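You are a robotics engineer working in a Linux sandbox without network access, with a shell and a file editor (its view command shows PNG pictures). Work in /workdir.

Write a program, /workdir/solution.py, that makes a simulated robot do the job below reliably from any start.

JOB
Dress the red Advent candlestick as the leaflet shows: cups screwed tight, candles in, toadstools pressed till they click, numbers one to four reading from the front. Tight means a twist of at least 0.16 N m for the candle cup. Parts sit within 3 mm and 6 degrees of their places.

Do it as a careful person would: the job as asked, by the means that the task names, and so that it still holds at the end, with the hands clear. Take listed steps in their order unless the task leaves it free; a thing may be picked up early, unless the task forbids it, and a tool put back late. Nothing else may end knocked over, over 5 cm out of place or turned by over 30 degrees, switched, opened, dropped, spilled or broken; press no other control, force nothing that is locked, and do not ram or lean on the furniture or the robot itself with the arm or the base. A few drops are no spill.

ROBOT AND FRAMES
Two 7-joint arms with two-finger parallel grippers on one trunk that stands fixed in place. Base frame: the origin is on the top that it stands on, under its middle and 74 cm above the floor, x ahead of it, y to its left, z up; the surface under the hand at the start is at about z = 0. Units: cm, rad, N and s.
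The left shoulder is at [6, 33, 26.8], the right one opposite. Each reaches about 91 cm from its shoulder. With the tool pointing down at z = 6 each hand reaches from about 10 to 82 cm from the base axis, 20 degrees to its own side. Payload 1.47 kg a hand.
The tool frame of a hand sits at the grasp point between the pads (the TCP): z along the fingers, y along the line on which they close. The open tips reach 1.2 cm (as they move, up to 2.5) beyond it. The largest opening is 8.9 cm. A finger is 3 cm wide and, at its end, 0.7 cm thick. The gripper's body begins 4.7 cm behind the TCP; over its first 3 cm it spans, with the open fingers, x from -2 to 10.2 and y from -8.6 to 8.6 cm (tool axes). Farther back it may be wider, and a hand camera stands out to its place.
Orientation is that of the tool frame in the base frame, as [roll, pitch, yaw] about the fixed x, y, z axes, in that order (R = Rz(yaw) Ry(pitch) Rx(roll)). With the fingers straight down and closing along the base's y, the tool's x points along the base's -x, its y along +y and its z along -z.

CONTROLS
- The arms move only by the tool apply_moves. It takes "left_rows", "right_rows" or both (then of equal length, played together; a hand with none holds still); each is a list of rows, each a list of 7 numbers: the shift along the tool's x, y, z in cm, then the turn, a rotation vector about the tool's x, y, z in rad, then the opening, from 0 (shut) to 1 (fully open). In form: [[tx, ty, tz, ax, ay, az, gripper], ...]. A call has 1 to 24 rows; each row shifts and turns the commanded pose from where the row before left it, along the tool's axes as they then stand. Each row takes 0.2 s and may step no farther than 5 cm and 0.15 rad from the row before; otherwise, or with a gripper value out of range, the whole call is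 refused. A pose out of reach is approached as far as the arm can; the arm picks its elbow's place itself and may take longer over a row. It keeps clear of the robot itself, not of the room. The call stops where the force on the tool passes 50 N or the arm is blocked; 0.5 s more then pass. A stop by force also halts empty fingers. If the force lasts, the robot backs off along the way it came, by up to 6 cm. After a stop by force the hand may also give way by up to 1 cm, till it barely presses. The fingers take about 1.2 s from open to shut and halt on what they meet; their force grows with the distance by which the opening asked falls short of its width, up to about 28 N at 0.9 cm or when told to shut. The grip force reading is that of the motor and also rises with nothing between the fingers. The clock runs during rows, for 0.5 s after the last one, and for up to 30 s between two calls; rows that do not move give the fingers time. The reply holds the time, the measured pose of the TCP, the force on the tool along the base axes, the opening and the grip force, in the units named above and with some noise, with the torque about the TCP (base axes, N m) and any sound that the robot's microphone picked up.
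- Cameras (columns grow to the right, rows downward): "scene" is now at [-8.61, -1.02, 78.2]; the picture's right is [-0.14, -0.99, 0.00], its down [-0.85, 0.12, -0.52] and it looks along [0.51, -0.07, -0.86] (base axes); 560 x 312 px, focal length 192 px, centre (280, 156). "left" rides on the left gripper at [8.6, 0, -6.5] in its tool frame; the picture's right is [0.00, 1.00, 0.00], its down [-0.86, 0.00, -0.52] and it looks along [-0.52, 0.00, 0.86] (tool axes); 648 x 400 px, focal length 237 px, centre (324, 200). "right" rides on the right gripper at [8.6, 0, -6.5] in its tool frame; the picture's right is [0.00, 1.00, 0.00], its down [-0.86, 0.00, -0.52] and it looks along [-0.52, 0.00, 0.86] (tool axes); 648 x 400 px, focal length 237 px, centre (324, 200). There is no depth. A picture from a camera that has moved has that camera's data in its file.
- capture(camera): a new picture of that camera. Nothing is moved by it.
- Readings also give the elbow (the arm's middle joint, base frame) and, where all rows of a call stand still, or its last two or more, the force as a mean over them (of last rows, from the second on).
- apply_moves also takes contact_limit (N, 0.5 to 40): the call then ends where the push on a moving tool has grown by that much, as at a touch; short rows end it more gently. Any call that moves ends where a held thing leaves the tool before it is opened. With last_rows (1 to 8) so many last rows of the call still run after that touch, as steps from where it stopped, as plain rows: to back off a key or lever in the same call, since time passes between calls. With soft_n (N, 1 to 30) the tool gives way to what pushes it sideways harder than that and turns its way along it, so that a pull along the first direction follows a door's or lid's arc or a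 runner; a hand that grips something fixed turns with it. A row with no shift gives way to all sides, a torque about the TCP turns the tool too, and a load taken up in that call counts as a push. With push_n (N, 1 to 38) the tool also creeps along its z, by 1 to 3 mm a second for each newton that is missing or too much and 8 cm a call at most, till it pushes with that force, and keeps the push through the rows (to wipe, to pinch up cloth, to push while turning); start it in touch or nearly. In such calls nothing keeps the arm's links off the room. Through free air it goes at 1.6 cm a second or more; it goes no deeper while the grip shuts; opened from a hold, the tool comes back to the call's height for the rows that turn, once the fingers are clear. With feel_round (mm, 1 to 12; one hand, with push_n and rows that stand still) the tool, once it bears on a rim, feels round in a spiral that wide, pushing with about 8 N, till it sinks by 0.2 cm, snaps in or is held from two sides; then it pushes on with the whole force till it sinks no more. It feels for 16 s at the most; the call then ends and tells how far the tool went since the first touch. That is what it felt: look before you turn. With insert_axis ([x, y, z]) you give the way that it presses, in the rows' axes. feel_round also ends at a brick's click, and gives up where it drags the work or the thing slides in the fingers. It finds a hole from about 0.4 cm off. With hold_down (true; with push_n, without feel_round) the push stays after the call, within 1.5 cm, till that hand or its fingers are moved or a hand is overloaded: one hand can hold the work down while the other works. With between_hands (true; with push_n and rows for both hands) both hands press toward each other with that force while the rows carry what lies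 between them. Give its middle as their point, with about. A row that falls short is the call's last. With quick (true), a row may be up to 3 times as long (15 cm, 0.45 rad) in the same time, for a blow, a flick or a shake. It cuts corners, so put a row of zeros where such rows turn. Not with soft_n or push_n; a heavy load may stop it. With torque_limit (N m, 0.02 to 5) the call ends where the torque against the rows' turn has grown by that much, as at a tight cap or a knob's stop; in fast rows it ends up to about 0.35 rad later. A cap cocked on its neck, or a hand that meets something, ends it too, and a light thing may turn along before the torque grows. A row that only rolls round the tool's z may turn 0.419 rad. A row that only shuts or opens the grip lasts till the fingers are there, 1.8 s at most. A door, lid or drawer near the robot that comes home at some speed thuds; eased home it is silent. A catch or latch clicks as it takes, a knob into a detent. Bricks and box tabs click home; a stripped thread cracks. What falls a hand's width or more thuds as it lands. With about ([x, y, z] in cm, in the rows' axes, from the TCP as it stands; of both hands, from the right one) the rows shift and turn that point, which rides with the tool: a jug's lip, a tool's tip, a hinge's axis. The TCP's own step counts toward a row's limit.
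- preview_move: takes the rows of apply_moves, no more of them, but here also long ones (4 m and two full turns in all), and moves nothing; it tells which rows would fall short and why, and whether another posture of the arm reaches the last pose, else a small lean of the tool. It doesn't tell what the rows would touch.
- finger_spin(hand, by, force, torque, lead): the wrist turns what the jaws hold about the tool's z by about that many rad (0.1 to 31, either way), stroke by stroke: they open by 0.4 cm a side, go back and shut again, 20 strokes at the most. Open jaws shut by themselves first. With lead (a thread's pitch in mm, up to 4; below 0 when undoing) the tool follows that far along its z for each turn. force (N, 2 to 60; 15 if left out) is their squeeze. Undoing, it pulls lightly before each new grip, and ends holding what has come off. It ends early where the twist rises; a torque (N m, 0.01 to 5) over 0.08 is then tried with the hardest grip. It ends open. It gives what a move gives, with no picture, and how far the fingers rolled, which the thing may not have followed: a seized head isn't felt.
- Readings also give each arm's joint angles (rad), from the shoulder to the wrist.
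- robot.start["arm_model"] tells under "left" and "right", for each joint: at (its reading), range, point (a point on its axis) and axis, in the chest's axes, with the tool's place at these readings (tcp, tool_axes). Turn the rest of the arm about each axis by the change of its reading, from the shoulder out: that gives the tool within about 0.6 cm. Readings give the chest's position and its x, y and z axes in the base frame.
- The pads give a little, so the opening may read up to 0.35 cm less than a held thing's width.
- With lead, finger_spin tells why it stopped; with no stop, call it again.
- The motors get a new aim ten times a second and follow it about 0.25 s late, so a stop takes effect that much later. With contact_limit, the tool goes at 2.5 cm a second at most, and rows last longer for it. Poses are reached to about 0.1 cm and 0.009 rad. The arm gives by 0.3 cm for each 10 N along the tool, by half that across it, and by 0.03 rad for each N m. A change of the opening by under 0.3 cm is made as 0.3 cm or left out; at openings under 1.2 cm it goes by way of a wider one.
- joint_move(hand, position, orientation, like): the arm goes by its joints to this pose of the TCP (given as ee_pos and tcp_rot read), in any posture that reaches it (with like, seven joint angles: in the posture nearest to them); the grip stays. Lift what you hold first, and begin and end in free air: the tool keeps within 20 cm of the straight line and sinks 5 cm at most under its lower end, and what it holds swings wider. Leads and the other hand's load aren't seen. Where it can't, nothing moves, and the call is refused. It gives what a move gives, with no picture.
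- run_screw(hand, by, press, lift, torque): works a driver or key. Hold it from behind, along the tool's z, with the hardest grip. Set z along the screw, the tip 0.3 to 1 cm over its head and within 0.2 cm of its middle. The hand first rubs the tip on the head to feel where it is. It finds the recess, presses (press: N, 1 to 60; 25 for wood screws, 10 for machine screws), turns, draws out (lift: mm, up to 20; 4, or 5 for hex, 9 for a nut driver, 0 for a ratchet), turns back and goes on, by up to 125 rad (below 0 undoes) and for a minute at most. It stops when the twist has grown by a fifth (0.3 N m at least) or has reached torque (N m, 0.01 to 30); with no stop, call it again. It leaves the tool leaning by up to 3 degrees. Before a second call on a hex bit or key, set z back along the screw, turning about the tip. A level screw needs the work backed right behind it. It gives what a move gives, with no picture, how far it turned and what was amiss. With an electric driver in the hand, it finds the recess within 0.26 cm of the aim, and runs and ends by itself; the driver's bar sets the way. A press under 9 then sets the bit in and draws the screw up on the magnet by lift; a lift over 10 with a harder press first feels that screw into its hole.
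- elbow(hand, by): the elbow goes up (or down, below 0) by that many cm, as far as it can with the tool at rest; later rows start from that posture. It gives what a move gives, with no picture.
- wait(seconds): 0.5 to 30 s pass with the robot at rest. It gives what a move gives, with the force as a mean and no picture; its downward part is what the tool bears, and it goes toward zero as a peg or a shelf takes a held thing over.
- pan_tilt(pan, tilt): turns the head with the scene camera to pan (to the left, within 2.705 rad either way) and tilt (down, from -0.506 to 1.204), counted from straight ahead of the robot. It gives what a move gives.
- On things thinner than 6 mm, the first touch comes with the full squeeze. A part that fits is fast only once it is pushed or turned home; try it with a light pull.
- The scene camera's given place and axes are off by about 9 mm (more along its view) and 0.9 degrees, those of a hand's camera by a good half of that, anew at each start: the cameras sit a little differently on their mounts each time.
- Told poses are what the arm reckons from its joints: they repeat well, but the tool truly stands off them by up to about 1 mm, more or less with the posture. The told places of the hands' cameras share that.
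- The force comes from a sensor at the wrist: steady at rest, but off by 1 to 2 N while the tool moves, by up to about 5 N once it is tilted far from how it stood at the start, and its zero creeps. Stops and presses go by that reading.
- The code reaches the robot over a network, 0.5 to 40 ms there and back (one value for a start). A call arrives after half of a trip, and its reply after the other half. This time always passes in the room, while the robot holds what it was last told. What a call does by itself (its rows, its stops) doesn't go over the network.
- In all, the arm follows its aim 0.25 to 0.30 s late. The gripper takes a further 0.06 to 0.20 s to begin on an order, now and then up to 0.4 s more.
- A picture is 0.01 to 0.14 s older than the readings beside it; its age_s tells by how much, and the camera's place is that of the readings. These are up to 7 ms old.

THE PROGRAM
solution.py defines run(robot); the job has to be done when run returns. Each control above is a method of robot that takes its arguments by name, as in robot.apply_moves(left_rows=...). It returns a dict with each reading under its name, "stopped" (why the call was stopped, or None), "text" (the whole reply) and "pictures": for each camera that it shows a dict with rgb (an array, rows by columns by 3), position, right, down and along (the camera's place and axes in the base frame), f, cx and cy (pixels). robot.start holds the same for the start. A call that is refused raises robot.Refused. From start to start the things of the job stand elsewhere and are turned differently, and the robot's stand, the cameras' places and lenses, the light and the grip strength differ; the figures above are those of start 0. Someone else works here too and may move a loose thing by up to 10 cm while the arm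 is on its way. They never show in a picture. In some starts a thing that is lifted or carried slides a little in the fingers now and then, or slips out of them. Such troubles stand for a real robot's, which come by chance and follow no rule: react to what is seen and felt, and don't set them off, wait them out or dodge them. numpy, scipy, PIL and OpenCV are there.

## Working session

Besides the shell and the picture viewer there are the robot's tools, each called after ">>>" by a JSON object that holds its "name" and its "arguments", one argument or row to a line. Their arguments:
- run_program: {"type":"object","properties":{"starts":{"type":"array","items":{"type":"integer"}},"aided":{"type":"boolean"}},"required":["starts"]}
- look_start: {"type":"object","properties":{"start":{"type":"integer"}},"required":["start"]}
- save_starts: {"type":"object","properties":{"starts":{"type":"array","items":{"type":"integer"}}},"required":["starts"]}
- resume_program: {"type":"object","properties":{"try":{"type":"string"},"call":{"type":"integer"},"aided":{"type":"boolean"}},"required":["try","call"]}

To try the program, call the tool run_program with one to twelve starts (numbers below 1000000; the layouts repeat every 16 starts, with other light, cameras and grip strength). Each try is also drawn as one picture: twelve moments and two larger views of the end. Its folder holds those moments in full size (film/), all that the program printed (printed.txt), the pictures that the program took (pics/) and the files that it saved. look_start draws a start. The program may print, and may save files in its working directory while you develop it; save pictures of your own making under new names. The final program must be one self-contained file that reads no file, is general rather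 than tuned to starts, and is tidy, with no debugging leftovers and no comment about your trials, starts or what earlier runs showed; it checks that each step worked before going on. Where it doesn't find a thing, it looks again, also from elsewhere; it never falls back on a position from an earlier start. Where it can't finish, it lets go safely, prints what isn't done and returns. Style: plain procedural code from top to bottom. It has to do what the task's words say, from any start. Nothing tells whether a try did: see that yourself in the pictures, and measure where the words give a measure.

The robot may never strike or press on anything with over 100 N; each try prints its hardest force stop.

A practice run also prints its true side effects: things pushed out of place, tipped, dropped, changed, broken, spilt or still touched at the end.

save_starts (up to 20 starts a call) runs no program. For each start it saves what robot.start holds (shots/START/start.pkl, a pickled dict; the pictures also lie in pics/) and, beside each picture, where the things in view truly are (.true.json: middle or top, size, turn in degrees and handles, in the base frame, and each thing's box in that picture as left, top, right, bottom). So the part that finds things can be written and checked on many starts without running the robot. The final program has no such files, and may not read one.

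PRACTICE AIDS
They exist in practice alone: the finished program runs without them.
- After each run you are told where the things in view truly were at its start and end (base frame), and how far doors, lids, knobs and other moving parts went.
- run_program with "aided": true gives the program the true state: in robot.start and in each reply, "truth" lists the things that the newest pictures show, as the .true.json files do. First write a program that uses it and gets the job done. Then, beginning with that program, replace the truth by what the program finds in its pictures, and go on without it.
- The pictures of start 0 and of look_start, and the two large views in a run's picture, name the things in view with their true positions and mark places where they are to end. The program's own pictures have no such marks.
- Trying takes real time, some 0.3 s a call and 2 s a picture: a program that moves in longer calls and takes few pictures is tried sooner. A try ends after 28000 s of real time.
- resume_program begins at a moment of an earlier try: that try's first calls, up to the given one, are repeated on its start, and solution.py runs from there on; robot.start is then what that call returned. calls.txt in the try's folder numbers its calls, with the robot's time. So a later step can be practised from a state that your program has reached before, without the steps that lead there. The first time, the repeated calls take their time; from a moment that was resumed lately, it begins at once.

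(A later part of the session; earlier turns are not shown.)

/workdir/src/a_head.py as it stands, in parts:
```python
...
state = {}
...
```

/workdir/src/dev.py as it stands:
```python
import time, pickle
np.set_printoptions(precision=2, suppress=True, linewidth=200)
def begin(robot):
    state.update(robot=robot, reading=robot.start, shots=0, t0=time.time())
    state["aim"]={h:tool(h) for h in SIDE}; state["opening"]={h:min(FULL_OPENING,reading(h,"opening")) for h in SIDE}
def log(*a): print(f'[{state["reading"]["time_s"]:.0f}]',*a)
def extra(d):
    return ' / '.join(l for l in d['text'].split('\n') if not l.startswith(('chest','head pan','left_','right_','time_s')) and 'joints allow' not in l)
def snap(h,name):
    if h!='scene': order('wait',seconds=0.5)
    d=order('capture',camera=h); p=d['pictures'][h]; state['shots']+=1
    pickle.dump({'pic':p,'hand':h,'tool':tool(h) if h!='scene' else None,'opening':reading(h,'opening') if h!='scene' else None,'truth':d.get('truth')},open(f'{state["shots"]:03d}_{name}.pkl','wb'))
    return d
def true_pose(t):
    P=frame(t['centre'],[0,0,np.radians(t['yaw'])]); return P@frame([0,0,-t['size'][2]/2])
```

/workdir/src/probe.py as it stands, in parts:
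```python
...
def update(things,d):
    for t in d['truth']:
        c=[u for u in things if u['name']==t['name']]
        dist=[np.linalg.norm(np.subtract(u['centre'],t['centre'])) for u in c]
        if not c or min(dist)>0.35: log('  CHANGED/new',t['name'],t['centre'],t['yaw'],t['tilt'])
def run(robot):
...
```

>>> {"name": "run_program", "arguments": {
  "starts": [1,2,3],
  "aided": true
}}

```text
start 1: the program ran to its end; ended at 327 s after 252 calls; force stops 0; side effects: none; picture: runs/008_start1/film.png
truly, at the start (base frame, cm): candle trough middle [33.6, 8.9, 3.1], turned 123.0 degrees; advent candle middle [39.6, 29.9, 6.9], turned -90.0 degrees; advent candle middle [39.5, 38.4, 6.9], turned -90.0 degrees; advent candle middle [47.1, 29.9, 6.9], turned -90.0 degrees; advent candle middle [47.0, 38.4, 6.9], turned -90.0 degrees; number one sign middle [32.0, -29.7, 4.2], turned -90.0 degrees; number two sign middle [24.4, -21.2, 4.2], turned -90.0 degrees; number three sign middle [24.5, -29.7, 4.2], turned -90.0 degrees; number four sign middle [31.9, -21.2, 4.2], turned -90.0 degrees; candle cup middle [24.1, 29.8, 2.8], turned -90.0 degrees; candle cup middle [24.6, 36.5, 2.8], turned -117.0 degrees; candle cup middle [31.6, 29.8, 2.8], turned -90.0 degrees; candle cup middle [31.5, 38.3, 2.8], turned -90.0 degrees; wooden toadstool middle [40.4, -18.1, 3.6], turned -90.0 degrees; wooden toadstool middle [41.1, -23.3, 2.4], turned 148.0 degrees; wooden toadstool middle [40.5, -32.1, 3.6], turned -90.0 degrees
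truly, at the end (base frame, cm): candle trough middle [33.6, 8.9, 3.1], turned 123.0 degrees; advent candle middle [39.6, 29.8, 6.9], turned -89.0 degrees; advent candle middle [39.5, 38.3, 6.9], turned -88.0 degrees; advent candle middle [47.1, 29.9, 6.9], turned -89.0 degrees; advent candle middle [47.0, 38.3, 6.9], turned -88.0 degrees; number one sign middle [31.9, -29.7, 4.2], turned -90.0 degrees; number two sign middle [24.4, -21.3, 4.2], turned -90.0 degrees; number three sign middle [24.5, -29.8, 4.2], turned -90.0 degrees; number four sign middle [31.9, -21.2, 4.2], turned -90.0 degrees; candle cup middle [24.1, 29.8, 2.8], turned -90.0 degrees; candle cup middle [24.7, 36.6, 2.8], turned -119.0 degrees; candle cup middle [31.6, 29.7, 2.8], turned -90.0 degrees; candle cup middle [31.5, 38.3, 2.8], turned -90.0 degrees; wooden toadstool middle [40.3, -18.1, 3.6], turned -90.0 degrees; wooden toadstool middle [42.0, -21.7, 2.4], turned 61.0 degrees; wooden toadstool middle [40.5, -32.1, 3.6], turned -90.0 degrees
51.09, 49.19]
[181]   back [-0.01  0.07  4.43] 0 2.16 27.6
[203] wooden toadstool [40.4, -18.1, 3.6] heading -90.0 score 1.08
[206]   CHANGED/new wooden toadstool [42.0, -21.7, 2.4] 61.0 92
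[207]   CHANGED/new wooden toadstool [42.0, -21.7, 2.4] 61.0 92
[210]   grip [-0.03 -0.05  2.75] 1 2.97 28.3
[214]   over [-0.06 -0.05  2.76] 1 2.97 27.7 [1.698, 0.319, -0.918, 2.131, 0.344, 0.84, -0.998] [8.59, -20.3, 53.6]
[217]   back [-0.06  0.02  2.79] 1 2.97 28.1
[223] wooden toadstool [40.5, -32.1, 3.6] heading 180.0 score 1.2
[226]   CHANGED/new wooden toadstool [42.0, -21.7, 2.4] 61.0 92
[227]   CHANGED/new wooden toadstool [42.0, -21.7, 2.4] 61.0 92
[230]   grip [-0.04  0.03  2.76] 1 2.97 27.9
[236]   over [ 0.01 -0.05  2.8 ] 1 2.97 27.4 [1.395, 0.407, -0.305, 1.866, 0.152, 0.89, 1.019] [10.39, -17.4, 51.7]
[240]   back [-0.07  0.    2.75] 1 2.97 27.7
[250] number one sign [32.0, -29.7, 4.2] heading -90.0 score 1.06
[254]   CHANGED/new wooden toadstool [42.0, -21.7, 2.4] 61.0 92
[255]   CHANGED/new wooden toadstool [42.0, -21.7, 2.4] 61.0 92
[257]   grip [ 0.   -0.03  2.85] 0 0.6 27.6
[263]   over [ 0.02 -0.01  2.83] 0 0.6 27.1 [1.499, 0.312, -0.812, 2.086, 0.298, 0.86, -1.061] [10.69, -20.9, 53.59]
[266]   back [-0.04 -0.    2.81] 0 0.6 27.2
[270] number two sign [24.4, -21.2, 4.2] heading -90.0 score 1.1
[272]   CHANGED/new wooden toadstool [42.0, -21.7, 2.4] 61.0 92
[273]   CHANGED/new wooden toadstool [42.0, -21.7, 2.4] 61.0 92
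[275]   grip [-0.03  0.    2.81] 0 0.6 27.8
[280]   over [-0.03 -0.04  2.85] 0 0.6 27.5 [1.525, 0.344, -0.679, 2.011, 0.278, 0.874, -0.874] [9.91, -19.41, 53.0]
[284]   back [-0.06 -0.06  2.9 ] 0 0.6 27.2
[287] number three sign [24.5, -29.7, 4.2] heading -90.0 score 1.06
[289]   CHANGED/new wooden toadstool [42.0, -21.7, 2.4] 61.0 92
[290]   CHANGED/new wooden toadstool [42.0, -21.7, 2.4] 61.0 92
[292]   grip [-0.01  0.01  2.81] 0 0.6 27.7
[298]   over [-0.    0.02  2.89] 0 0.6 27.2 [1.517, 0.417, -0.531, 1.878, 0.257, 0.913, -0.712] [9.5, -17.21, 51.8]
[302]   back [-0.06 -0.01  2.84] 0 0.6 27.6
[305] number four sign [31.9, -21.2, 4.2] heading -90.0 score 1.09
[308]   CHANGED/new wooden toadstool [42.0, -21.7, 2.4] 61.0 92
[309]   CHANGED/new wooden toadstool [42.0, -21.7, 2.4] 61.0 92
[312]   grip [ 0.06 -0.05  2.77] 0 0.6 27.4
[317]   over [ 0.05 -0.05  2.85] 0 0.6 27.1 [1.669, 0.588, -0.618, 1.66, 0.389, 1.019, -0.649] [7.1, -12.99, 48.8]
[321]   back [0.05 0.05 2.81] 0 0.6 26.8
[327] wall 419.08464908599854 8146.726296663284

start 2: the program ran to its end; ended at 353 s after 265 calls; force stops 0; side effects: none; picture: runs/008_start2/film.png
truly, at the start (base frame, cm): candle trough middle [19.9, 0.2, 3.1], turned -101.0 degrees; advent candle middle [39.2, 30.0, 6.9], turned -90.0 degrees; advent candle middle [39.2, 38.5, 6.9], turned -90.0 degrees; advent candle middle [46.7, 30.0, 6.9], turned -90.0 degrees; advent candle middle [46.7, 38.5, 6.9], turned -90.0 degrees; number one sign middle [31.4, -29.5, 4.2], turned -90.0 degrees; number two sign middle [23.9, -21.0, 4.2], turned -90.0 degrees; number three sign middle [23.9, -29.5, 4.2], turned -90.0 degrees; number four sign middle [31.4, -21.0, 4.2], turned -90.0 degrees; candle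 cup middle [23.7, 30.0, 2.8], turned -90.0 degrees; candle cup middle [23.7, 38.5, 2.8], turned -90.0 degrees; candle cup middle [31.2, 30.0, 2.8], turned -90.0 degrees; candle cup middle [30.5, 36.9, 2.8], turned -95.0 degrees; wooden toadstool middle [39.9, -18.0, 3.6], turned -90.0 degrees; wooden toadstool middle [39.9, -25.0, 3.6], turned -90.0 degrees; wooden toadstool middle [39.9, -32.0, 3.6], turned -90.0 degrees
truly, at the end (base frame, cm): candle trough middle [19.9, 0.2, 3.1], turned -101.0 degrees; advent candle middle [39.3, 30.0, 6.9], turned -89.0 degrees; advent candle middle [39.2, 38.6, 6.9], turned -87.0 degrees; advent candle middle [46.7, 30.0, 6.9], turned -81.0 degrees; advent candle middle [46.7, 38.6, 6.9], turned -88.0 degrees; number one sign middle [31.4, -29.5, 4.2], turned -90.0 degrees; number two sign middle [23.9, -21.0, 4.2], turned -89.0 degrees; number three sign middle [23.9, -29.5, 4.2], turned -90.0 degrees; number four sign middle [31.4, -21.0, 4.2], turned -90.0 degrees; candle cup middle [23.7, 30.0, 2.8], turned -90.0 degrees; candle cup middle [23.8, 38.5, 2.8], turned -90.0 degrees; candle cup middle [31.3, 30.0, 2.8], turned -90.0 degrees; candle cup middle [30.6, 37.0, 2.8], turned -94.0 degrees; wooden toadstool middle [39.9, -17.9, 3.6], turned -81.0 degrees; wooden toadstool middle [40.0, -25.0, 3.6], turned -90.0 degrees; wooden toadstool middle [39.9, -31.9, 3.6], turned -75.0 degrees
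 ] 0 2.16 27.9
[151] advent candle [46.7, 30.0, 6.9] heading 180.0 score 1.19
[157]   grip [-0.06  0.02  4.26] 0 2.2 27.3
[163]   over [-0.05 -0.01  4.34] 0 2.16 28.5 [2.279, -0.356, -1.03, 2.335, -0.354, 1.025, 1.471] [14.4, 35.9, 55.2]
[166]   back [0.01 0.03 4.33] 0 2.16 27.7
[170] advent candle [46.7, 38.5, 6.9] heading -165.0 score 1.19
[177]   grip [0.02 0.01 4.28] 0 2.16 28.0
[184]   over [0.02 0.03 4.36] 0 2.16 28.2 [1.834, 0.066, -0.559, 2.093, 0.04, 0.995, 1.518] [6.98, 26.1, 55.72]
[190]   back [0.04 0.03 4.48] 0 2.16 27.9
[212] wooden toadstool [39.9, -18.0, 3.6] heading -150.0 score 1.19
[219]   grip [ 0.06 -0.09  2.65] 1 2.95 28.3
[225]   over [-0.   -0.11  2.63] 1 2.95 28.1 [1.04, 0.068, 0.201, 2.314, -0.017, 0.759, 0.731] [8.7, -26.3, 55.7]
[228]   back [ 0.02 -0.09  2.61] 1 2.95 27.9
[232] wooden toadstool [39.9, -25.0, 3.6] heading -165.0 score 1.2
[237]   grip [ 0.06 -0.06  2.68] 0 2.88 27.2
[243]   over [ 0.02 -0.03  2.64] 0 2.88 28.1 [0.974, -0.202, 0.236, 2.604, 0.077, 0.735, 0.885] [4.49, -33.0, 56.52]
[246]   back [ 0.   -0.    2.65] 0 2.88 28.2
[250] wooden toadstool [39.9, -32.0, 3.6] heading 180.0 score 1.2
[256]   grip [-0.04  0.03  2.66] 0 2.95 28.5
[262]   over [-0.01 -0.04  2.61] 0 2.92 27.8 [0.946, -0.531, 0.234, 2.869, 0.164, 0.798, 1.035] [-1.09, -40.71, 54.7]
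[265]   back [ 0.04 -0.02  2.51] 0 2.92 27.8
[276] number one sign [31.4, -29.5, 4.2] heading -90.0 score 1.06
[284]   grip [ 0.03 -0.01  2.74] 0 0.61 27.2
[290]   over [ 0.04 -0.01  2.79] 0 0.61 27.5 [1.189, 0.176, 0.101, 2.15, -0.023, 0.817, -0.269] [9.28, -23.31, 54.7]
[293]   back [-0.04  0.04  2.77] 0 0.61 27.0
[297] number two sign [23.9, -21.0, 4.2] heading -90.0 score 1.1
[303]   grip [-0.04  0.04  2.82] 0 0.61 27.5
[308]   over [-0.05 -0.05  2.87] 0 0.61 27.1 [1.21, -0.08, 0.059, 2.463, 0.007, 0.759, -0.3] [6.69, -30.2, 56.41]
[311]   back [-0.03  0.01  2.84] 0 0.61 27.6
[314] number three sign [23.9, -29.5, 4.2] heading -90.0 score 1.06
[321]   grip [0.02 0.09 2.81] 0 0.61 27.8
[326]   over [ 0.05 -0.02  2.87] 0 0.61 27.0 [1.478, -0.38, -0.246, 2.738, -0.129, 0.778, -0.23] [6.72, -39.21, 55.89]
[330]   back [-0.01  0.09  2.87] 0 0.61 27.2
[333] number four sign [31.4, -21.0, 4.2] heading -90.0 score 1.09
[339]   grip [ 0.   -0.01  2.88] 0 0.61 27.0
[344]   over [-0.04  0.04  2.86] 0 0.61 27.0 [1.478, -0.794, -0.34, 2.979, -0.297, 0.948, -0.159] [6.09, -50.49, 50.87]
[347]   back [-0.01  0.03  3.07] 1 0.61 27.5
[353] wall 394.3115885257721 8146.813245296478

start 3: the program ran to its end; ended at 365 s after 264 calls; force stops 0; side effects: none; picture: runs/008_start3/film.png
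truly, at the start (base frame, cm): candle trough middle [20.7, -7.2, 3.1], turned -75.0 degrees; advent candle middle [39.9, 20.7, 6.9], turned -92.0 degrees; advent candle middle [40.1, 29.2, 6.9], turned -92.0 degrees; advent candle middle [47.4, 20.5, 6.9], turned -92.0 degrees; advent candle middle [47.6, 29.0, 6.9], turned -92.0 degrees; number one sign middle [30.0, -38.5, 4.2], turned -92.0 degrees; number two sign middle [22.8, -29.8, 4.2], turned -92.0 degrees; number three sign middle [22.5, -38.2, 4.2], turned -92.0 degrees; number four sign middle [30.3, -30.0, 4.2], turned -92.0 degrees; candle cup middle [24.4, 21.2, 2.8], turned -92.0 degrees; candle cup middle [25.9, 31.2, 2.8], turned 0.0 degrees; candle cup middle [31.3, 19.2, 2.8], turned 148.0 degrees; candle cup middle [32.1, 29.5, 2.8], turned -92.0 degrees; wooden toadstool middle [38.8, -27.3, 3.6], turned -92.0 degrees; wooden toadstool middle [38.6, -34.3, 3.6], turned -92.0 degrees; wooden toadstool middle [38.4, -41.3, 3.6], turned -92.0 degrees
truly, at the end (base frame, cm): candle trough middle [20.7, -7.2, 3.1], turned -75.0 degrees; advent candle middle [39.9, 20.7, 6.9], turned -93.0 degrees; advent candle middle [40.1, 29.2, 6.9], turned -93.0 degrees; advent candle middle [47.4, 20.4, 6.9], turned -93.0 degrees; advent candle middle [47.6, 29.0, 6.9], turned -92.0 degrees; number one sign middle [30.0, -38.5, 4.2], turned -92.0 degrees; number two sign middle [22.7, -29.7, 4.2], turned -91.0 degrees; number three sign middle [22.5, -38.3, 4.2], turned -92.0 degrees; number four sign middle [30.3, -30.0, 4.2], turned -92.0 degrees; candle cup middle [24.3, 21.1, 2.8], turned -92.0 degrees; candle cup middle [25.8, 31.1, 2.8], turned 1.0 degrees; candle cup middle [31.3, 19.1, 2.8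], turned 139.0 degrees; candle cup middle [32.3, 29.6, 2.8], turned -92.0 degrees; wooden toadstool middle [38.8, -27.2, 3.6], turned -91.0 degrees; wooden toadstool middle [38.7, -34.3, 3.6], turned -92.0 degrees; wooden toadstool middle [38.4, -41.3, 3.6], turned -91.0 degrees
5]
[141]   back [0.09 0.05 4.29] 1 2.2 28.5
[145] advent candle [47.4, 20.5, 6.9] heading 165.0 score 1.2
[154]   grip [0.07 0.06 4.3 ] 0 2.16 28.5
[159]   over [0.04 0.01 4.25] 0 2.16 27.6 [1.728, 0.059, -0.552, 2.101, 0.035, 0.986, 0.897] [7.7, 26.39, 55.8]
[162]   back [-0.05  0.02  4.27] 0 2.16 27.7
[167] advent candle [47.6, 29.0, 6.9] heading 180.0 score 1.19
[173]   grip [-0.    0.06  4.29] 0 2.2 27.8
[180]   over [ 0.04 -0.02  4.15] 0 2.2 27.7 [1.587, 0.346, -0.438, 1.747, 0.166, 1.084, 1.091] [7.99, 18.61, 52.82]
[185]   back [-0.03  0.06  4.36] 0 2.2 27.7
[209] wooden toadstool [38.8, -27.3, 3.6] heading -165.0 score 1.19
[216]   grip [ 0.03 -0.03  2.71] 1 2.89 28.4
[221]   over [ 0.03 -0.05  2.72] 1 2.89 28.0 [1.016, -0.211, 0.236, 2.616, 0.066, 0.731, 0.935] [4.39, -33.31, 56.49]
[225]   back [0.04 0.03 2.66] 1 2.89 28.5
[228] wooden toadstool [38.6, -34.3, 3.6] heading 180.0 score 1.2
[235]   grip [0.03 0.   2.73] 0 2.96 27.9
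[241]   over [0.06 0.02 2.69] 0 2.96 27.6 [0.904, -0.457, 0.195, 2.824, 0.119, 0.773, 0.995] [0.1, -38.9, 55.39]
[244]   back [0.02 0.03 2.71] 0 2.96 27.8
[248] wooden toadstool [38.4, -41.3, 3.6] heading 165.0 score 1.2
[253]   grip [0.04 0.05 2.7 ] 1 2.89 27.8
[259]   over [0.01 0.02 2.68] 1 2.89 28.1 [0.757, -0.717, 0.089, 2.985, 0.079, 0.876, 1.035] [-5.39, -43.21, 52.31]
[262]   back [-0.02 -0.03  2.7 ] 1 2.89 27.7
[274] number one sign [30.0, -38.5, 4.2] heading 88.0 score 1.06
[282]   grip [0.04 0.04 2.84] 0 0.6 27.0
[288]   over [ 0.06 -0.    3.18] 0 0.6 27.2 [0.696, -0.164, 0.651, 2.515, 0.148, 0.763, 1.232] [3.4, -31.01, 56.41]
[292]   back [ 0.08 -0.02  3.24] 0 0.6 27.0
[296] number two sign [22.8, -29.8, 4.2] heading -92.0 score 1.07
[306]   grip [ 0.01 -0.    2.77] 0 0.6 27.9
[312]   over [0.07 0.03 2.81] 0 0.6 26.9 [1.915, -0.499, -0.724, 2.735, -0.44, 0.845, 0.023] [12.89, -41.81, 54.39]
[314]   back [ 0.01 -0.02  2.79] 0 0.6 27.6
[318] number three sign [22.5, -38.2, 4.2] heading 88.0 score 1.07
[328]   grip [-0.01  0.03  2.79] 0 0.6 27.9
[335]   over [ 0.05 -0.02  2.83] 0 0.6 27.0 [1.674, -0.846, -0.723, 2.915, -0.618, 1.021, 1.492] [11.38, -51.89, 49.2]
[339]   back [0.04 0.   2.88] 0 0.6 27.5
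[342] number four sign [30.3, -30.0, 4.2] heading -92.0 score 1.06
[353]   grip [0.01 0.01 2.77] 0 0.6 27.7
[357]   over [-0.05  0.01  2.77] 0 0.6 27.6 [1.649, -1.484, -0.969, 2.981, -0.96, 1.578, -0.016] [12.6, -61.5, 32.29]
[360]   back [-0.07  0.02  2.79] 0 0.6 27.0
[366] wall 399.3190348148346 8146.73023724556
```

```bash
cd /workdir; for s in 1 2 3; do echo == $s; grep -E '!!|gone|lost|CHANGED' runs/008_start$s/printed.txt | cut -c1-330 | head -8; python3 - <<EOF
import re
L=open('runs/008_start$s/printed.txt').read().split('\n')
g=None
for l in L:
    m=re.search(r'(grip|over|back) \[([^\]]*)\] (\d+)',l)
    if 'heading' in l: name=l
    if m:
        v=[float(x) for x in m.group(2).split()]+[int(m.group(3))]
        if m.group(1)=='grip': g=v
        elif max(abs(a-b) for a,b in zip(v[:3],g))>0.16 or abs(v[3]-g[3])>1: print(name[:50],m.group(1),g,v)
EOF
done; sed -i 's/^def log(\*a): .*/def log(*a):\n    with open("log.txt","a") as f: print(f"[{state["reading"]["time_s"]:.0f}]",*a,file=f)/' src/dev.py; cat src/a_head.py src/b_move.py src/dev.py src/probe.py > solution.py; python3 -c "import solution"
```

```text
== 1
[49]   CHANGED/new wooden toadstool [42.1, -21.7, 2.4] 61.0 92
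[51]   CHANGED/new wooden toadstool [42.1, -21.7, 2.4] 61.0 92
[69]   CHANGED/new wooden toadstool [42.1, -21.7, 2.4] 61.0 92
[70]   CHANGED/new wooden toadstool [42.1, -21.7, 2.4] 61.0 92
[87]   CHANGED/new wooden toadstool [42.1, -21.7, 2.4] 61.0 92
[89]   CHANGED/new wooden toadstool [42.1, -21.7, 2.4] 61.0 92
[110]   CHANGED/new wooden toadstool [42.1, -21.7, 2.4] 61.0 92
[111]   CHANGED/new wooden toadstool [42.1, -21.7, 2.4] 61.0 92
== 2
[130] advent candle [39.2, 38.5, 6.9] heading -165 back [0.03, -0.04, 4.3, 0] [-0.02, -0.06, 4.5, 0]
[170] advent candle [46.7, 38.5, 6.9] heading -165 back [0.02, 0.01, 4.28, 0] [0.04, 0.03, 4.48, 0]
[333] number four sign [31.4, -21.0, 4.2] heading  back [0.0, -0.01, 2.88, 0] [-0.01, 0.03, 3.07, 1]
== 3
[81] candle cup [32.1, 29.5, 2.8] heading -150.0 s over [0.07, -0.01, 2.59, 0] [0.24, 0.0, 2.45, 1]
[274] number one sign [30.0, -38.5, 4.2] heading 8 over [0.04, 0.04, 2.84, 0] [0.06, -0.0, 3.18, 0]
[274] number one sign [30.0, -38.5, 4.2] heading 8 back [0.04, 0.04, 2.84, 0] [0.08, -0.02, 3.24, 0]
```

```bash
cd /workdir; python3 - <<'EOF'
s=open('src/probe.py').read()
s=s.replace("        if not c or min(dist)>0.35: log('  CHANGED/new',t['name'],t['centre'],t['yaw'],t['tilt'])",
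"        key=(t['name'],*np.round(t['centre']))\n        if (not c or min(dist)>0.35) and key not in state.setdefault('seen',set()): state['seen'].add(key); log('  CHANGED/new',t['name'],t['centre'],t['yaw'],t['tilt'],'was',c[int(np.argmin(dist))]['centre'] if c else None)")
s=s.replace("    return d\ndef update","    if not load: update(things,d)\n    return d\ndef update")
open('src/probe.py','w').write(s)
EOF
cat src/a_head.py src/b_move.py src/dev.py src/probe.py > solution.py; python3 -c "import solution"
```

```text
(no output)
```

>>> {"name": "run_program", "arguments": {
  "starts": [4,5,6,7,8,9,10,11,12,13,14,15],
  "aided": true
}}

```text
start 4: the program ran to its end; ended at 327 s after 248 calls; force stops 0; side effects: none; picture: runs/009_start4/film.png
truly, at the start (base frame, cm): candle trough middle [28.9, -0.3, 2.9], turned -176.0 degrees; advent candle middle [38.7, 27.2, 6.9], turned -90.0 degrees; advent candle middle [38.7, 35.7, 6.9], turned -90.0 degrees; advent candle middle [46.2, 27.2, 6.9], turned -90.0 degrees; advent candle middle [46.2, 35.7, 6.9], turned -90.0 degrees; number one sign middle [30.6, -32.3, 4.2], turned -90.0 degrees; number two sign middle [23.2, -23.7, 4.2], turned -90.0 degrees; number three sign middle [23.1, -32.2, 4.2], turned -90.0 degrees; number four sign middle [30.7, -23.8, 4.2], turned -90.0 degrees; candle cup middle [24.7, 28.9, 2.8], turned 6.0 degrees; candle cup middle [23.2, 35.8, 2.8], turned -90.0 degrees; candle cup middle [30.7, 27.2, 2.8], turned -90.0 degrees; candle cup middle [30.7, 35.7, 2.8], turned -90.0 degrees; wooden toadstool middle [36.3, -20.2, 2.4], turned -99.0 degrees; wooden toadstool middle [39.1, -27.8, 3.6], turned -90.0 degrees; wooden toadstool middle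 [39.1, -34.8, 3.6], turned -90.0 degrees
truly, at the end (base frame, cm): candle trough middle [28.9, -0.3, 2.9], turned -176.0 degrees; advent candle middle [38.7, 27.3, 6.9], turned -91.0 degrees; advent candle middle [38.7, 35.7, 6.9], turned -90.0 degrees; advent candle middle [46.3, 27.3, 6.9], turned -91.0 degrees; advent candle middle [46.2, 35.7, 6.9], turned -90.0 degrees; number one sign middle [30.6, -32.2, 4.2], turned -90.0 degrees; number two sign middle [23.1, -23.7, 4.2], turned -90.0 degrees; number three sign middle [23.1, -32.2, 4.2], turned -90.0 degrees; number four sign middle [30.7, -23.8, 4.2], turned -90.0 degrees; candle cup middle [24.7, 28.9, 2.8], turned 6.0 degrees; candle cup middle [30.8, 27.3, 2.8], turned -90.0 degrees; candle cup middle [30.8, 35.7, 2.8], turned -86.0 degrees; wooden toadstool middle [34.5, -20.0, 2.4], turned 174.0 degrees; wooden toadstool middle [39.2, -27.7, 3.6], turned -90.0 degrees; wooden toadstool middle [39.1, -34.7, 3.6], turned -90.0 degrees

start 5: the program ran to its end; ended at 354 s after 265 calls; force stops 0; side effects: none; picture: runs/009_start5/film.png
truly, at the start (base frame, cm): candle trough middle [18.8, 5.3, 3.1], turned 77.0 degrees; advent candle middle [39.8, 28.9, 6.9], turned -93.0 degrees; advent candle middle [40.2, 37.4, 6.9], turned -93.0 degrees; advent candle middle [47.3, 28.5, 6.9], turned -93.0 degrees; advent candle middle [47.7, 37.0, 6.9], turned -93.0 degrees; number one sign middle [29.0, -30.2, 4.2], turned -93.0 degrees; number two sign middle [21.9, -21.3, 4.2], turned -93.0 degrees; number three sign middle [21.5, -29.8, 4.2], turned -93.0 degrees; number four sign middle [29.4, -21.7, 4.2], turned -93.0 degrees; candle cup middle [24.3, 29.6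, 2.8], turned -93.0 degrees; candle cup middle [31.5, 27.4, 2.8], turned 117.0 degrees; candle cup middle [33.4, 36.8, 2.8], turned 105.0 degrees; wooden toadstool middle [38.0, -19.1, 3.6], turned -93.0 degrees; wooden toadstool middle [37.7, -26.1, 3.6], turned -93.0 degrees; wooden toadstool middle [37.4, -33.1, 3.6], turned -93.0 degrees; black craft board middle [35.6, 3.5, 1.6], turned -93.0 degrees
truly, at the end (base frame, cm): candle trough middle [18.8, 5.3, 3.1], turned 77.0 degrees; advent candle middle [39.9, 28.9, 6.9], turned -101.0 degrees; advent candle middle [40.2, 37.4, 6.9], turned -100.0 degrees; advent candle middle [47.3, 28.4, 6.9], turned -94.0 degrees; advent candle middle [47.7, 37.0, 6.9], turned -93.0 degrees; number one sign middle [28.9, -30.2, 4.2], turned -93.0 degrees; number two sign middle [21.9, -21.3, 4.2], turned -93.0 degrees; number three sign middle [21.5, -29.8, 4.2], turned -93.0 degrees; number four sign middle [29.4, -21.8, 4.2], turned -93.0 degrees; candle cup middle [24.3, 29.6, 2.8], turned -90.0 degrees; candle cup middle [24.8, 38.1, 2.8], turned -90.0 degrees; candle cup middle [31.6, 27.4, 2.8], turned 114.0 degrees; candle cup middle [33.4, 36.9, 2.8], turned 105.0 degrees; wooden toadstool middle [38.0, -19.0, 3.6], turned -102.0 degrees; wooden toadstool middle [37.7, -26.1, 3.6], turned -91.0 degrees; wooden toadstool middle [37.4, -33.1, 3.6], turned -93.0 degrees

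start 6: the program ran to its end; ended at 324 s after 253 calls; force stops 0; side effects: none; picture: runs/009_start6/film.png
truly, at the start (base frame, cm): candle trough middle [31.0, 5.7, 3.1], turned -73.0 degrees; advent candle middle [39.6, 29.0, 6.9], turned -91.0 degrees; advent candle middle [39.7, 37.5, 6.9], turned -91.0 degrees; advent candle middle [47.1, 28.9, 6.9], turned -91.0 degrees; advent candle middle [47.2, 37.4, 6.9], turned -91.0 degrees; number one sign middle [30.9, -30.4, 4.2], turned -91.0 degrees; number two sign middle [23.5, -21.8, 4.2], turned -91.0 degrees; number three sign middle [23.4, -30.3, 4.2], turned -91.0 degrees; number four sign middle [31.0, -21.9, 4.2], turned -91.0 degrees; candle cup middle [24.1, 29.2, 2.8], turned -91.0 degrees; candle cup middle [24.7, 36.9, 2.8], turned 124.0 degrees; candle cup middle [31.6, 29.1, 2.8], turned -91.0 degrees; candle cup middle [31.7, 37.6, 2.8], turned -91.0 degrees; wooden toadstool middle [39.6, -19.0, 3.6], turned -91.0 degrees; wooden toadstool middle [39.7, -23.6, 2.4], turned -4.0 degrees; wooden toadstool middle [39.4, -33.0, 3.6], turned -91.0 degrees
truly, at the end (base frame, cm): candle trough middle [31.0, 5.7, 3.1], turned -73.0 degrees; advent candle middle [39.6, 28.9, 6.9], turned -91.0 degrees; advent candle middle [39.6, 37.5, 6.9], turned -88.0 degrees; advent candle middle [47.0, 28.9, 6.9], turned -90.0 degrees; advent candle middle [47.1, 37.4, 6.9], turned -91.0 degrees; number one sign middle [30.9, -30.4, 4.2], turned -91.0 degrees; number two sign middle [23.5, -21.9, 4.2], turned -91.0 degrees; number three sign middle [23.4, -30.3, 4.2], turned -91.0 degrees; number four sign middle [31.0, -22.0, 4.2], turned -91.0 degrees; candle cup middle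 [24.0, 29.3, 2.8], turned -90.0 degrees; candle cup middle [23.8, 34.0, 2.8], turned 121.0 degrees; candle cup middle [31.6, 29.1, 2.8], turned -91.0 degrees; candle cup middle [31.7, 37.5, 2.8], turned -91.0 degrees; wooden toadstool middle [39.6, -19.1, 3.6], turned -91.0 degrees; wooden toadstool middle [39.7, -23.7, 2.4], turned -69.0 degrees; wooden toadstool middle [39.4, -33.0, 3.6], turned -91.0 degrees

start 7: the program ran to its end; ended at 345 s after 266 calls; force stops 0; side effects: none; picture: runs/009_start7/film.png
truly, at the start (base frame, cm): candle trough middle [31.8, 0.3, 3.1], turned -20.0 degrees; advent candle middle [39.9, 30.8, 6.9], turned -91.0 degrees; advent candle middle [40.1, 39.3, 6.9], turned -91.0 degrees; advent candle middle [47.4, 30.7, 6.9], turned -91.0 degrees; advent candle middle [47.6, 39.2, 6.9], turned -91.0 degrees; number one sign middle [30.9, -28.5, 4.2], turned -91.0 degrees; number two sign middle [23.6, -19.9, 4.2], turned -91.0 degrees; number three sign middle [23.4, -28.4, 4.2], turned -91.0 degrees; number four sign middle [31.1, -20.0, 4.2], turned -91.0 degrees; candle cup middle [24.4, 31.1, 2.8], turned -91.0 degrees; candle cup middle [24.6, 39.6, 2.8], turned -91.0 degrees; candle cup middle [33.6, 29.3, 2.8], turned 33.0 degrees; candle cup middle [31.6, 38.4, 2.8], turned -158.0 degrees; wooden toadstool middle [39.6, -17.2, 3.6], turned -91.0 degrees; wooden toadstool middle [39.5, -24.2, 3.6], turned -91.0 degrees; wooden toadstool middle [39.4, -31.2, 3.6], turned -91.0 degrees
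truly, at the end (base frame, cm): candle trough middle [31.8, 0.3, 3.1], turned -20.0 degrees; advent candle middle [40.0, 30.7, 6.9], turned -91.0 degrees; advent candle middle [40.1, 39.3, 6.9], turned -88.0 degrees; advent candle middle [47.5, 30.8, 6.9], turned -91.0 degrees; advent candle middle [47.6, 39.1, 6.9], turned -89.0 degrees; number one sign middle [30.9, -28.5, 4.2], turned -91.0 degrees; number two sign middle [23.6, -19.9, 4.2], turned -91.0 degrees; number three sign middle [23.4, -28.4, 4.2], turned -91.0 degrees; number four sign middle [31.0, -20.1, 4.2], turned -91.0 degrees; candle cup middle [24.4, 31.1, 2.8], turned -91.0 degrees; candle cup middle [24.6, 39.5, 2.8], turned -90.0 degrees; candle cup middle [33.6, 29.3, 2.8], turned 33.0 degrees; candle cup middle [31.6, 38.4, 2.8], turned -157.0 degrees; wooden toadstool middle [39.6, -17.2, 3.6], turned -91.0 degrees; wooden toadstool middle [39.4, -24.2, 3.6], turned -91.0 degrees; wooden toadstool middle [39.4, -31.2, 3.6], turned -91.0 degrees

start 8: the program ran to its end; ended at 351 s after 246 calls; force stops 0; side effects: none; picture: runs/009_start8/film.png
truly, at the start (base frame, cm): candle trough middle [25.2, -1.8, 3.1], turned -102.0 degrees; advent candle middle [39.3, 24.2, 6.9], turned -91.0 degrees; advent candle middle [39.4, 32.7, 6.9], turned -91.0 degrees; advent candle middle [46.8, 24.1, 6.9], turned -91.0 degrees; advent candle middle [46.9, 32.6, 6.9], turned -91.0 degrees; number one sign middle [30.6, -35.2, 4.2], turned -91.0 degrees; number two sign middle [23.2, -26.6, 4.2], turned -91.0 degrees; number three sign middle [23.1, -35.1, 4.2], turned -91.0 degrees; number four sign middle [30.7, -26.7, 4.2], turned -91.0 degrees; candle cup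 middle [23.8, 24.4, 2.8], turned -91.0 degrees; candle cup middle [23.9, 32.9, 2.8], turned -91.0 degrees; candle cup middle [31.3, 24.3, 2.8], turned -91.0 degrees; candle cup middle [32.6, 33.0, 2.8], turned 80.0 degrees; wooden toadstool middle [39.2, -23.8, 3.6], turned -91.0 degrees; wooden toadstool middle [40.7, -29.2, 2.4], turned -26.0 degrees; wooden toadstool middle [40.3, -35.8, 2.1], turned 96.0 degrees
truly, at the end (base frame, cm): candle trough middle [25.2, -1.8, 3.1], turned -102.0 degrees; advent candle middle [39.3, 24.1, 6.9], turned -92.0 degrees; advent candle middle [39.3, 32.7, 6.9], turned -90.0 degrees; advent candle middle [46.9, 24.1, 6.9], turned -93.0 degrees; advent candle middle [46.9, 32.6, 6.9], turned -91.0 degrees; number one sign middle [30.6, -35.2, 4.2], turned -91.0 degrees; number two sign middle [23.2, -26.6, 4.2], turned -92.0 degrees; number three sign middle [23.1, -35.1, 4.2], turned -91.0 degrees; number four sign middle [30.6, -26.7, 4.2], turned -91.0 degrees; candle cup middle [23.7, 24.5, 2.8], turned -91.0 degrees; candle cup middle [23.9, 32.9, 2.8], turned -91.0 degrees; candle cup middle [31.3, 24.3, 2.8], turned -90.0 degrees; candle cup middle [32.7, 33.0, 2.8], turned 75.0 degrees; wooden toadstool middle [39.2, -23.7, 3.6], turned -100.0 degrees; wooden toadstool middle [40.5, -29.4, 2.4], turned -112.0 degrees; wooden toadstool middle [40.3, -35.8, 2.0], turned 99.0 degrees

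start 9: the program ran to its end; ended at 337 s after 253 calls; force stops 0; side effects: none; picture: runs/009_start9/film.png
truly, at the start (base frame, cm): candle trough middle [26.8, 6.2, 2.9], turned 152.0 degrees; advent candle middle [39.3, 30.8, 6.9], turned -89.0 degrees; advent candle middle [39.1, 39.3, 6.9], turned -89.0 degrees; advent candle middle [46.8, 31.0, 6.9], turned -89.0 degrees; advent candle middle [46.6, 39.5, 6.9], turned -89.0 degrees; number one sign middle [32.6, -28.8, 4.2], turned -89.0 degrees; number two sign middle [24.9, -20.5, 4.2], turned -89.0 degrees; number three sign middle [25.1, -29.0, 4.2], turned -89.0 degrees; number four sign middle [32.4, -20.3, 4.2], turned -89.0 degrees; candle cup middle [23.3, 29.1, 2.8], turned 149.0 degrees; candle cup middle [22.4, 37.5, 2.8], turned 3.0 degrees; candle cup middle [31.3, 30.7, 2.8], turned -89.0 degrees; candle cup middle [32.2, 37.3, 2.8], turned 77.0 degrees; wooden toadstool middle [40.8, -17.1, 3.6], turned -89.0 degrees; wooden toadstool middle [41.0, -24.1, 3.6], turned -89.0 degrees; wooden toadstool middle [38.4, -30.8, 2.4], turned -93.0 degrees
truly, at the end (base frame, cm): candle trough middle [26.8, 6.2, 2.9], turned 152.0 degrees; advent candle middle [39.3, 30.9, 6.9], turned -88.0 degrees; advent candle middle [39.1, 39.3, 6.9], turned -89.0 degrees; advent candle middle [46.8, 31.1, 6.9], turned -89.0 degrees; advent candle middle [46.6, 39.6, 6.9], turned -88.0 degrees; number one sign middle [32.6, -28.8, 4.2], turned -89.0 degrees; number two sign middle [24.9, -20.5, 4.2], turned -89.0 degrees; number three sign middle [25.1, -29.0, 4.2], turned -88.0 degrees; number four sign middle [32.4, -20.4, 4.2], turned -89.0 degrees; candle cup middle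 [23.3, 29.1, 2.8], turned 150.0 degrees; wooden toadstool middle [40.8, -17.1, 3.6], turned -89.0 degrees; wooden toadstool middle [41.0, -24.1, 3.6], turned -89.0 degrees; wooden toadstool middle [36.5, -30.8, 2.4], turned 179.0 degrees

start 10: the program ran to its end; ended at 341 s after 264 calls; force stops 0; side effects: none; picture: runs/009_start10/film.png
truly, at the start (base frame, cm): candle trough middle [32.5, 4.9, 3.1], turned -137.0 degrees; advent candle middle [39.7, 28.8, 6.9], turned -91.0 degrees; advent candle middle [39.8, 37.3, 6.9], turned -91.0 degrees; advent candle middle [47.2, 28.7, 6.9], turned -91.0 degrees; advent candle middle [47.3, 37.2, 6.9], turned -91.0 degrees; number one sign middle [31.1, -30.6, 4.2], turned -91.0 degrees; number two sign middle [23.7, -22.0, 4.2], turned -91.0 degrees; number three sign middle [23.6, -30.5, 4.2], turned -91.0 degrees; number four sign middle [31.2, -22.1, 4.2], turned -91.0 degrees; candle cup middle [24.2, 29.0, 2.8], turned -91.0 degrees; candle cup middle [24.3, 37.5, 2.8], turned -91.0 degrees; candle cup middle [31.7, 28.9, 2.8], turned -91.0 degrees; candle cup middle [31.8, 37.4, 2.8], turned -91.0 degrees; wooden toadstool middle [39.7, -19.2, 3.6], turned -91.0 degrees; wooden toadstool middle [39.7, -26.2, 3.6], turned -91.0 degrees; wooden toadstool middle [39.6, -33.2, 3.6], turned -91.0 degrees
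truly, at the end (base frame, cm): candle trough middle [32.5, 4.9, 3.1], turned -137.0 degrees; advent candle middle [39.7, 28.8, 6.9], turned -91.0 degrees; advent candle middle [39.8, 37.3, 6.9], turned -90.0 degrees; advent candle middle [47.2, 28.8, 6.9], turned -90.0 degrees; advent candle middle [47.3, 37.3, 6.9], turned -91.0 degrees; number one sign middle [31.1, -30.6, 4.2], turned -91.0 degrees; number two sign middle [23.7, -22.0, 4.2], turned -91.0 degrees; number three sign middle [23.6, -30.6, 4.2], turned -91.0 degrees; number four sign middle [31.2, -22.1, 4.2], turned -92.0 degrees; candle cup middle [24.2, 29.0, 2.8], turned -90.0 degrees; candle cup middle [24.2, 37.5, 2.8], turned -90.0 degrees; candle cup middle [31.7, 28.8, 2.8], turned -91.0 degrees; candle cup middle [31.7, 37.4, 2.8], turned -90.0 degrees; wooden toadstool middle [39.8, -19.1, 3.6], turned -90.0 degrees; wooden toadstool middle [39.6, -26.2, 3.6], turned -90.0 degrees; wooden toadstool middle [39.5, -33.1, 3.6], turned -91.0 degrees

start 11: the program ran to its end; ended at 332 s after 252 calls; force stops 0; side effects: none; picture: runs/009_start11/film.png
truly, at the start (base frame, cm): candle trough middle [26.0, -3.9, 2.9], turned 163.0 degrees; advent candle middle [40.0, 28.5, 6.9], turned -90.0 degrees; advent candle middle [40.0, 37.0, 6.9], turned -90.0 degrees; advent candle middle [47.5, 28.5, 6.9], turned -90.0 degrees; advent candle middle [47.5, 37.0, 6.9], turned -90.0 degrees; number one sign middle [32.0, -31.0, 4.2], turned -90.0 degrees; number two sign middle [24.5, -22.5, 4.2], turned -90.0 degrees; number three sign middle [24.5, -31.0, 4.2], turned -90.0 degrees; number four sign middle [32.0, -22.5, 4.2], turned -90.0 degrees; candle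 cup middle [24.5, 28.5, 2.8], turned -90.0 degrees; candle cup middle [25.7, 35.4, 2.8], turned 148.0 degrees; candle cup middle [33.6, 28.4, 2.8], turned -130.0 degrees; candle cup middle [33.8, 35.9, 2.8], turned 100.0 degrees; wooden toadstool middle [40.5, -19.5, 3.6], turned -90.0 degrees; wooden toadstool middle [38.5, -22.1, 2.4], turned 114.0 degrees; wooden toadstool middle [40.5, -33.5, 3.6], turned -90.0 degrees
truly, at the end (base frame, cm): candle trough middle [26.0, -3.9, 2.9], turned 163.0 degrees; advent candle middle [40.0, 28.4, 6.9], turned -91.0 degrees; advent candle middle [40.0, 36.9, 6.9], turned -90.0 degrees; advent candle middle [47.5, 28.4, 6.9], turned -90.0 degrees; advent candle middle [47.5, 37.0, 6.9], turned -90.0 degrees; number one sign middle [32.0, -31.0, 4.2], turned -90.0 degrees; number two sign middle [24.5, -22.5, 4.2], turned -90.0 degrees; number three sign middle [24.5, -31.0, 4.2], turned -90.0 degrees; number four sign middle [32.0, -22.5, 4.2], turned -89.0 degrees; candle cup middle [24.4, 28.3, 2.8], turned -90.0 degrees; candle cup middle [25.7, 35.3, 2.8], turned 145.0 degrees; candle cup middle [33.4, 28.3, 2.8], turned -129.0 degrees; candle cup middle [33.8, 35.9, 2.8], turned 99.0 degrees; wooden toadstool middle [40.5, -19.5, 3.6], turned -90.0 degrees; wooden toadstool middle [38.4, -22.2, 2.4], turned 114.0 degrees; wooden toadstool middle [40.5, -33.5, 3.6], turned -90.0 degrees

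start 12: the program ran to its end; ended at 330 s after 253 calls; force stops 0; side effects: none; picture: runs/009_start12/film.png
truly, at the start (base frame, cm): candle trough middle [23.3, 9.6, 3.1], turned -112.0 degrees; advent candle middle [38.9, 34.8, 6.9], turned -89.0 degrees; advent candle middle [38.7, 43.3, 6.9], turned -89.0 degrees; advent candle middle [46.4, 34.9, 6.9], turned -89.0 degrees; advent candle middle [46.2, 43.4, 6.9], turned -89.0 degrees; number one sign middle [32.2, -24.9, 4.2], turned -89.0 degrees; number two sign middle [24.5, -16.5, 4.2], turned -89.0 degrees; number three sign middle [24.7, -25.0, 4.2], turned -89.0 degrees; number four sign middle [32.0, -16.4, 4.2], turned -89.0 degrees; candle cup middle [23.4, 34.5, 2.8], turned -89.0 degrees; candle cup middle [23.2, 42.0, 2.8], turned -35.0 degrees; candle cup middle [30.9, 34.6, 2.8], turned -89.0 degrees; candle cup middle [30.7, 43.1, 2.8], turned -89.0 degrees; wooden toadstool middle [40.4, -13.2, 3.6], turned -89.0 degrees; wooden toadstool middle [40.6, -20.2, 3.6], turned -89.0 degrees; wooden toadstool middle [43.0, -28.1, 2.4], turned -111.0 degrees
truly, at the end (base frame, cm): candle trough middle [23.3, 9.6, 3.1], turned -112.0 degrees; advent candle middle [39.0, 34.7, 6.9], turned -88.0 degrees; advent candle middle [38.8, 43.3, 6.9], turned -88.0 degrees; advent candle middle [46.4, 34.9, 6.9], turned -89.0 degrees; advent candle middle [46.3, 43.4, 6.9], turned -87.0 degrees; number one sign middle [32.2, -24.8, 4.2], turned -88.0 degrees; number two sign middle [24.5, -16.6, 4.2], turned -89.0 degrees; number three sign middle [24.7, -25.0, 4.2], turned -89.0 degrees; number four sign middle [32.0, -16.3, 4.2], turned -89.0 degrees; candle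 cup middle [23.5, 34.5, 2.8], turned -88.0 degrees; candle cup middle [23.2, 42.0, 2.8], turned -35.0 degrees; candle cup middle [30.9, 34.5, 2.8], turned -89.0 degrees; candle cup middle [30.8, 43.2, 2.8], turned -88.0 degrees; wooden toadstool middle [40.4, -13.3, 3.6], turned -89.0 degrees; wooden toadstool middle [40.6, -20.2, 3.6], turned -90.0 degrees; wooden toadstool middle [42.6, -28.0, 2.4], turned 166.0 degrees

start 13: the program ran to its end; ended at 334 s after 253 calls; force stops 0; side effects: none; picture: runs/009_start13/film.png
truly, at the start (base frame, cm): candle trough middle [26.3, 12.4, 3.1], turned 60.0 degrees; advent candle middle [38.5, 35.1, 6.9], turned -88.0 degrees; advent candle middle [38.3, 43.6, 6.9], turned -88.0 degrees; advent candle middle [46.0, 35.4, 6.9], turned -88.0 degrees; advent candle middle [45.8, 43.9, 6.9], turned -88.0 degrees; number one sign middle [32.4, -24.6, 4.2], turned -88.0 degrees; number two sign middle [24.7, -16.3, 4.2], turned -88.0 degrees; number three sign middle [24.9, -24.8, 4.2], turned -88.0 degrees; number four sign middle [32.1, -16.1, 4.2], turned -88.0 degrees; candle cup middle [30.5, 34.9, 2.8], turned -88.0 degrees; candle cup middle [30.3, 43.4, 2.8], turned -88.0 degrees; wooden toadstool middle [40.5, -12.8, 3.6], turned -88.0 degrees; wooden toadstool middle [40.8, -19.8, 3.6], turned -88.0 degrees; wooden toadstool middle [42.5, -23.9, 2.4], turned 36.0 degrees; black craft board middle [36.3, 9.5, 1.6], turned -88.0 degrees; candlestick leaflet middle [66.4, 2.6, 13.3], turned -89.0 degrees
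truly, at the end (base frame, cm): candle trough middle [26.3, 12.4, 3.1], turned 60.0 degrees; advent candle middle [38.5, 35.2, 6.9], turned -88.0 degrees; advent candle middle [38.3, 43.6, 6.9], turned -87.0 degrees; advent candle middle [46.0, 35.3, 6.9], turned -88.0 degrees; advent candle middle [45.8, 43.9, 6.9], turned -88.0 degrees; number one sign middle [32.4, -24.6, 4.2], turned -88.0 degrees; number two sign middle [24.6, -16.4, 4.2], turned -88.0 degrees; number three sign middle [24.9, -24.8, 4.2], turned -88.0 degrees; number four sign middle [32.1, -16.1, 4.2], turned -88.0 degrees; candle cup middle [23.0, 34.6, 2.8], turned -88.0 degrees; candle cup middle [22.8, 43.1, 2.8], turned -87.0 degrees; candle cup middle [30.6, 34.9, 2.8], turned -87.0 degrees; candle cup middle [30.3, 43.5, 2.8], turned -88.0 degrees; wooden toadstool middle [40.5, -12.8, 3.6], turned -87.0 degrees; wooden toadstool middle [40.7, -19.8, 3.6], turned -88.0 degrees; wooden toadstool middle [42.5, -23.9, 2.4], turned 36.0 degrees

start 14: the program ran to its end; ended at 323 s after 241 calls; force stops 0; side effects: none; picture: runs/009_start14/film.png
truly, at the start (base frame, cm): candle trough middle [33.5, -2.9, 3.1], turned 71.0 degrees; advent candle middle [39.1, 23.5, 6.9], turned -90.0 degrees; advent candle middle [39.1, 32.0, 6.9], turned -90.0 degrees; advent candle middle [46.6, 23.5, 6.9], turned -90.0 degrees; advent candle middle [46.6, 32.0, 6.9], turned -90.0 degrees; number one sign middle [31.3, -36.0, 4.2], turned -90.0 degrees; number two sign middle [23.8, -27.6, 4.2], turned -90.0 degrees; number three sign middle [23.8, -36.1, 4.2], turned -90.0 degrees; number four sign middle [31.3, -27.6, 4.2], turned -90.0 degrees; candle cup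 middle [21.8, 23.0, 2.8], turned -69.0 degrees; candle cup middle [23.6, 31.9, 2.8], turned -90.0 degrees; candle cup middle [33.0, 22.9, 2.8], turned 13.0 degrees; candle cup middle [31.1, 32.0, 2.8], turned -90.0 degrees; wooden toadstool middle [39.7, -24.5, 3.6], turned -90.0 degrees; wooden toadstool middle [39.8, -31.5, 3.6], turned -90.0 degrees; wooden toadstool middle [37.2, -39.1, 2.4], turned -162.0 degrees
truly, at the end (base frame, cm): candle trough middle [33.5, -2.9, 3.1], turned 71.0 degrees; advent candle middle [39.2, 23.5, 6.9], turned -91.0 degrees; advent candle middle [39.1, 32.0, 6.9], turned -90.0 degrees; advent candle middle [46.7, 23.6, 6.9], turned -92.0 degrees; advent candle middle [46.6, 32.0, 6.9], turned -90.0 degrees; number one sign middle [31.3, -36.0, 4.2], turned -90.0 degrees; number two sign middle [23.8, -27.6, 4.2], turned -89.0 degrees; number three sign middle [23.7, -36.1, 4.2], turned -90.0 degrees; number four sign middle [31.3, -27.5, 4.2], turned -90.0 degrees; candle cup middle [21.8, 23.1, 2.8], turned -69.0 degrees; candle cup middle [24.3, 28.5, 2.8], turned -91.0 degrees; candle cup middle [33.0, 22.8, 2.8], turned 8.0 degrees; candle cup middle [34.8, 37.3, 2.8], turned -87.0 degrees; wooden toadstool middle [39.8, -24.5, 3.6], turned -90.0 degrees; wooden toadstool middle [39.7, -31.6, 3.6], turned -89.0 degrees; wooden toadstool middle [37.2, -39.1, 2.4], turned -161.0 degrees

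start 15: the program ran to its end; ended at 353 s after 264 calls; force stops 0; side effects: none; picture: runs/009_start15/film.png
truly, at the start (base frame, cm): candle trough middle [15.3, 1.8, 2.6], turned 105.0 degrees; advent candle middle [39.2, 28.7, 6.9], turned -89.0 degrees; advent candle middle [39.0, 37.2, 6.9], turned -89.0 degrees; advent candle middle [46.7, 28.8, 6.9], turned -89.0 degrees; advent candle middle [46.5, 37.3, 6.9], turned -89.0 degrees; number one sign middle [32.5, -31.0, 4.2], turned -89.0 degrees; number two sign middle [24.8, -22.6, 4.2], turned -89.0 degrees; number three sign middle [25.0, -31.1, 4.2], turned -89.0 degrees; number four sign middle [32.3, -22.5, 4.2], turned -89.0 degrees; candle cup middle [23.7, 28.4, 2.8], turned -89.0 degrees; candle cup middle [24.8, 38.8, 2.8], turned -29.0 degrees; candle cup middle [31.2, 28.5, 2.8], turned -89.0 degrees; candle cup middle [31.0, 37.0, 2.8], turned -89.0 degrees; wooden toadstool middle [40.7, -19.3, 3.6], turned -89.0 degrees; wooden toadstool middle [40.9, -26.3, 3.6], turned -89.0 degrees; wooden toadstool middle [41.0, -33.3, 3.6], turned -89.0 degrees
truly, at the end (base frame, cm): candle trough middle [15.3, 1.8, 2.6], turned 104.0 degrees; advent candle middle [39.2, 28.6, 6.9], turned -88.0 degrees; advent candle middle [39.0, 37.2, 6.9], turned -88.0 degrees; advent candle middle [46.7, 28.8, 6.9], turned -89.0 degrees; advent candle middle [46.5, 37.3, 6.9], turned -89.0 degrees; number two sign middle [24.8, -22.7, 4.2], turned -89.0 degrees; number three sign middle [25.0, -31.1, 4.2], turned -88.0 degrees; number four sign middle [32.3, -22.5, 4.2], turned -88.0 degrees; candle cup middle [23.8, 28.5, 2.8], turned -90.0 degrees; candle cup middle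 [24.9, 38.9, 2.8], turned -30.0 degrees; candle cup middle [31.2, 28.6, 2.8], turned -88.0 degrees; candle cup middle [31.1, 37.1, 2.8], turned -88.0 degrees; wooden toadstool middle [40.7, -19.2, 3.6], turned -92.0 degrees; wooden toadstool middle [40.9, -26.2, 3.6], turned -89.0 degrees; wooden toadstool middle [41.1, -33.3, 3.6], turned -88.0 degrees
```

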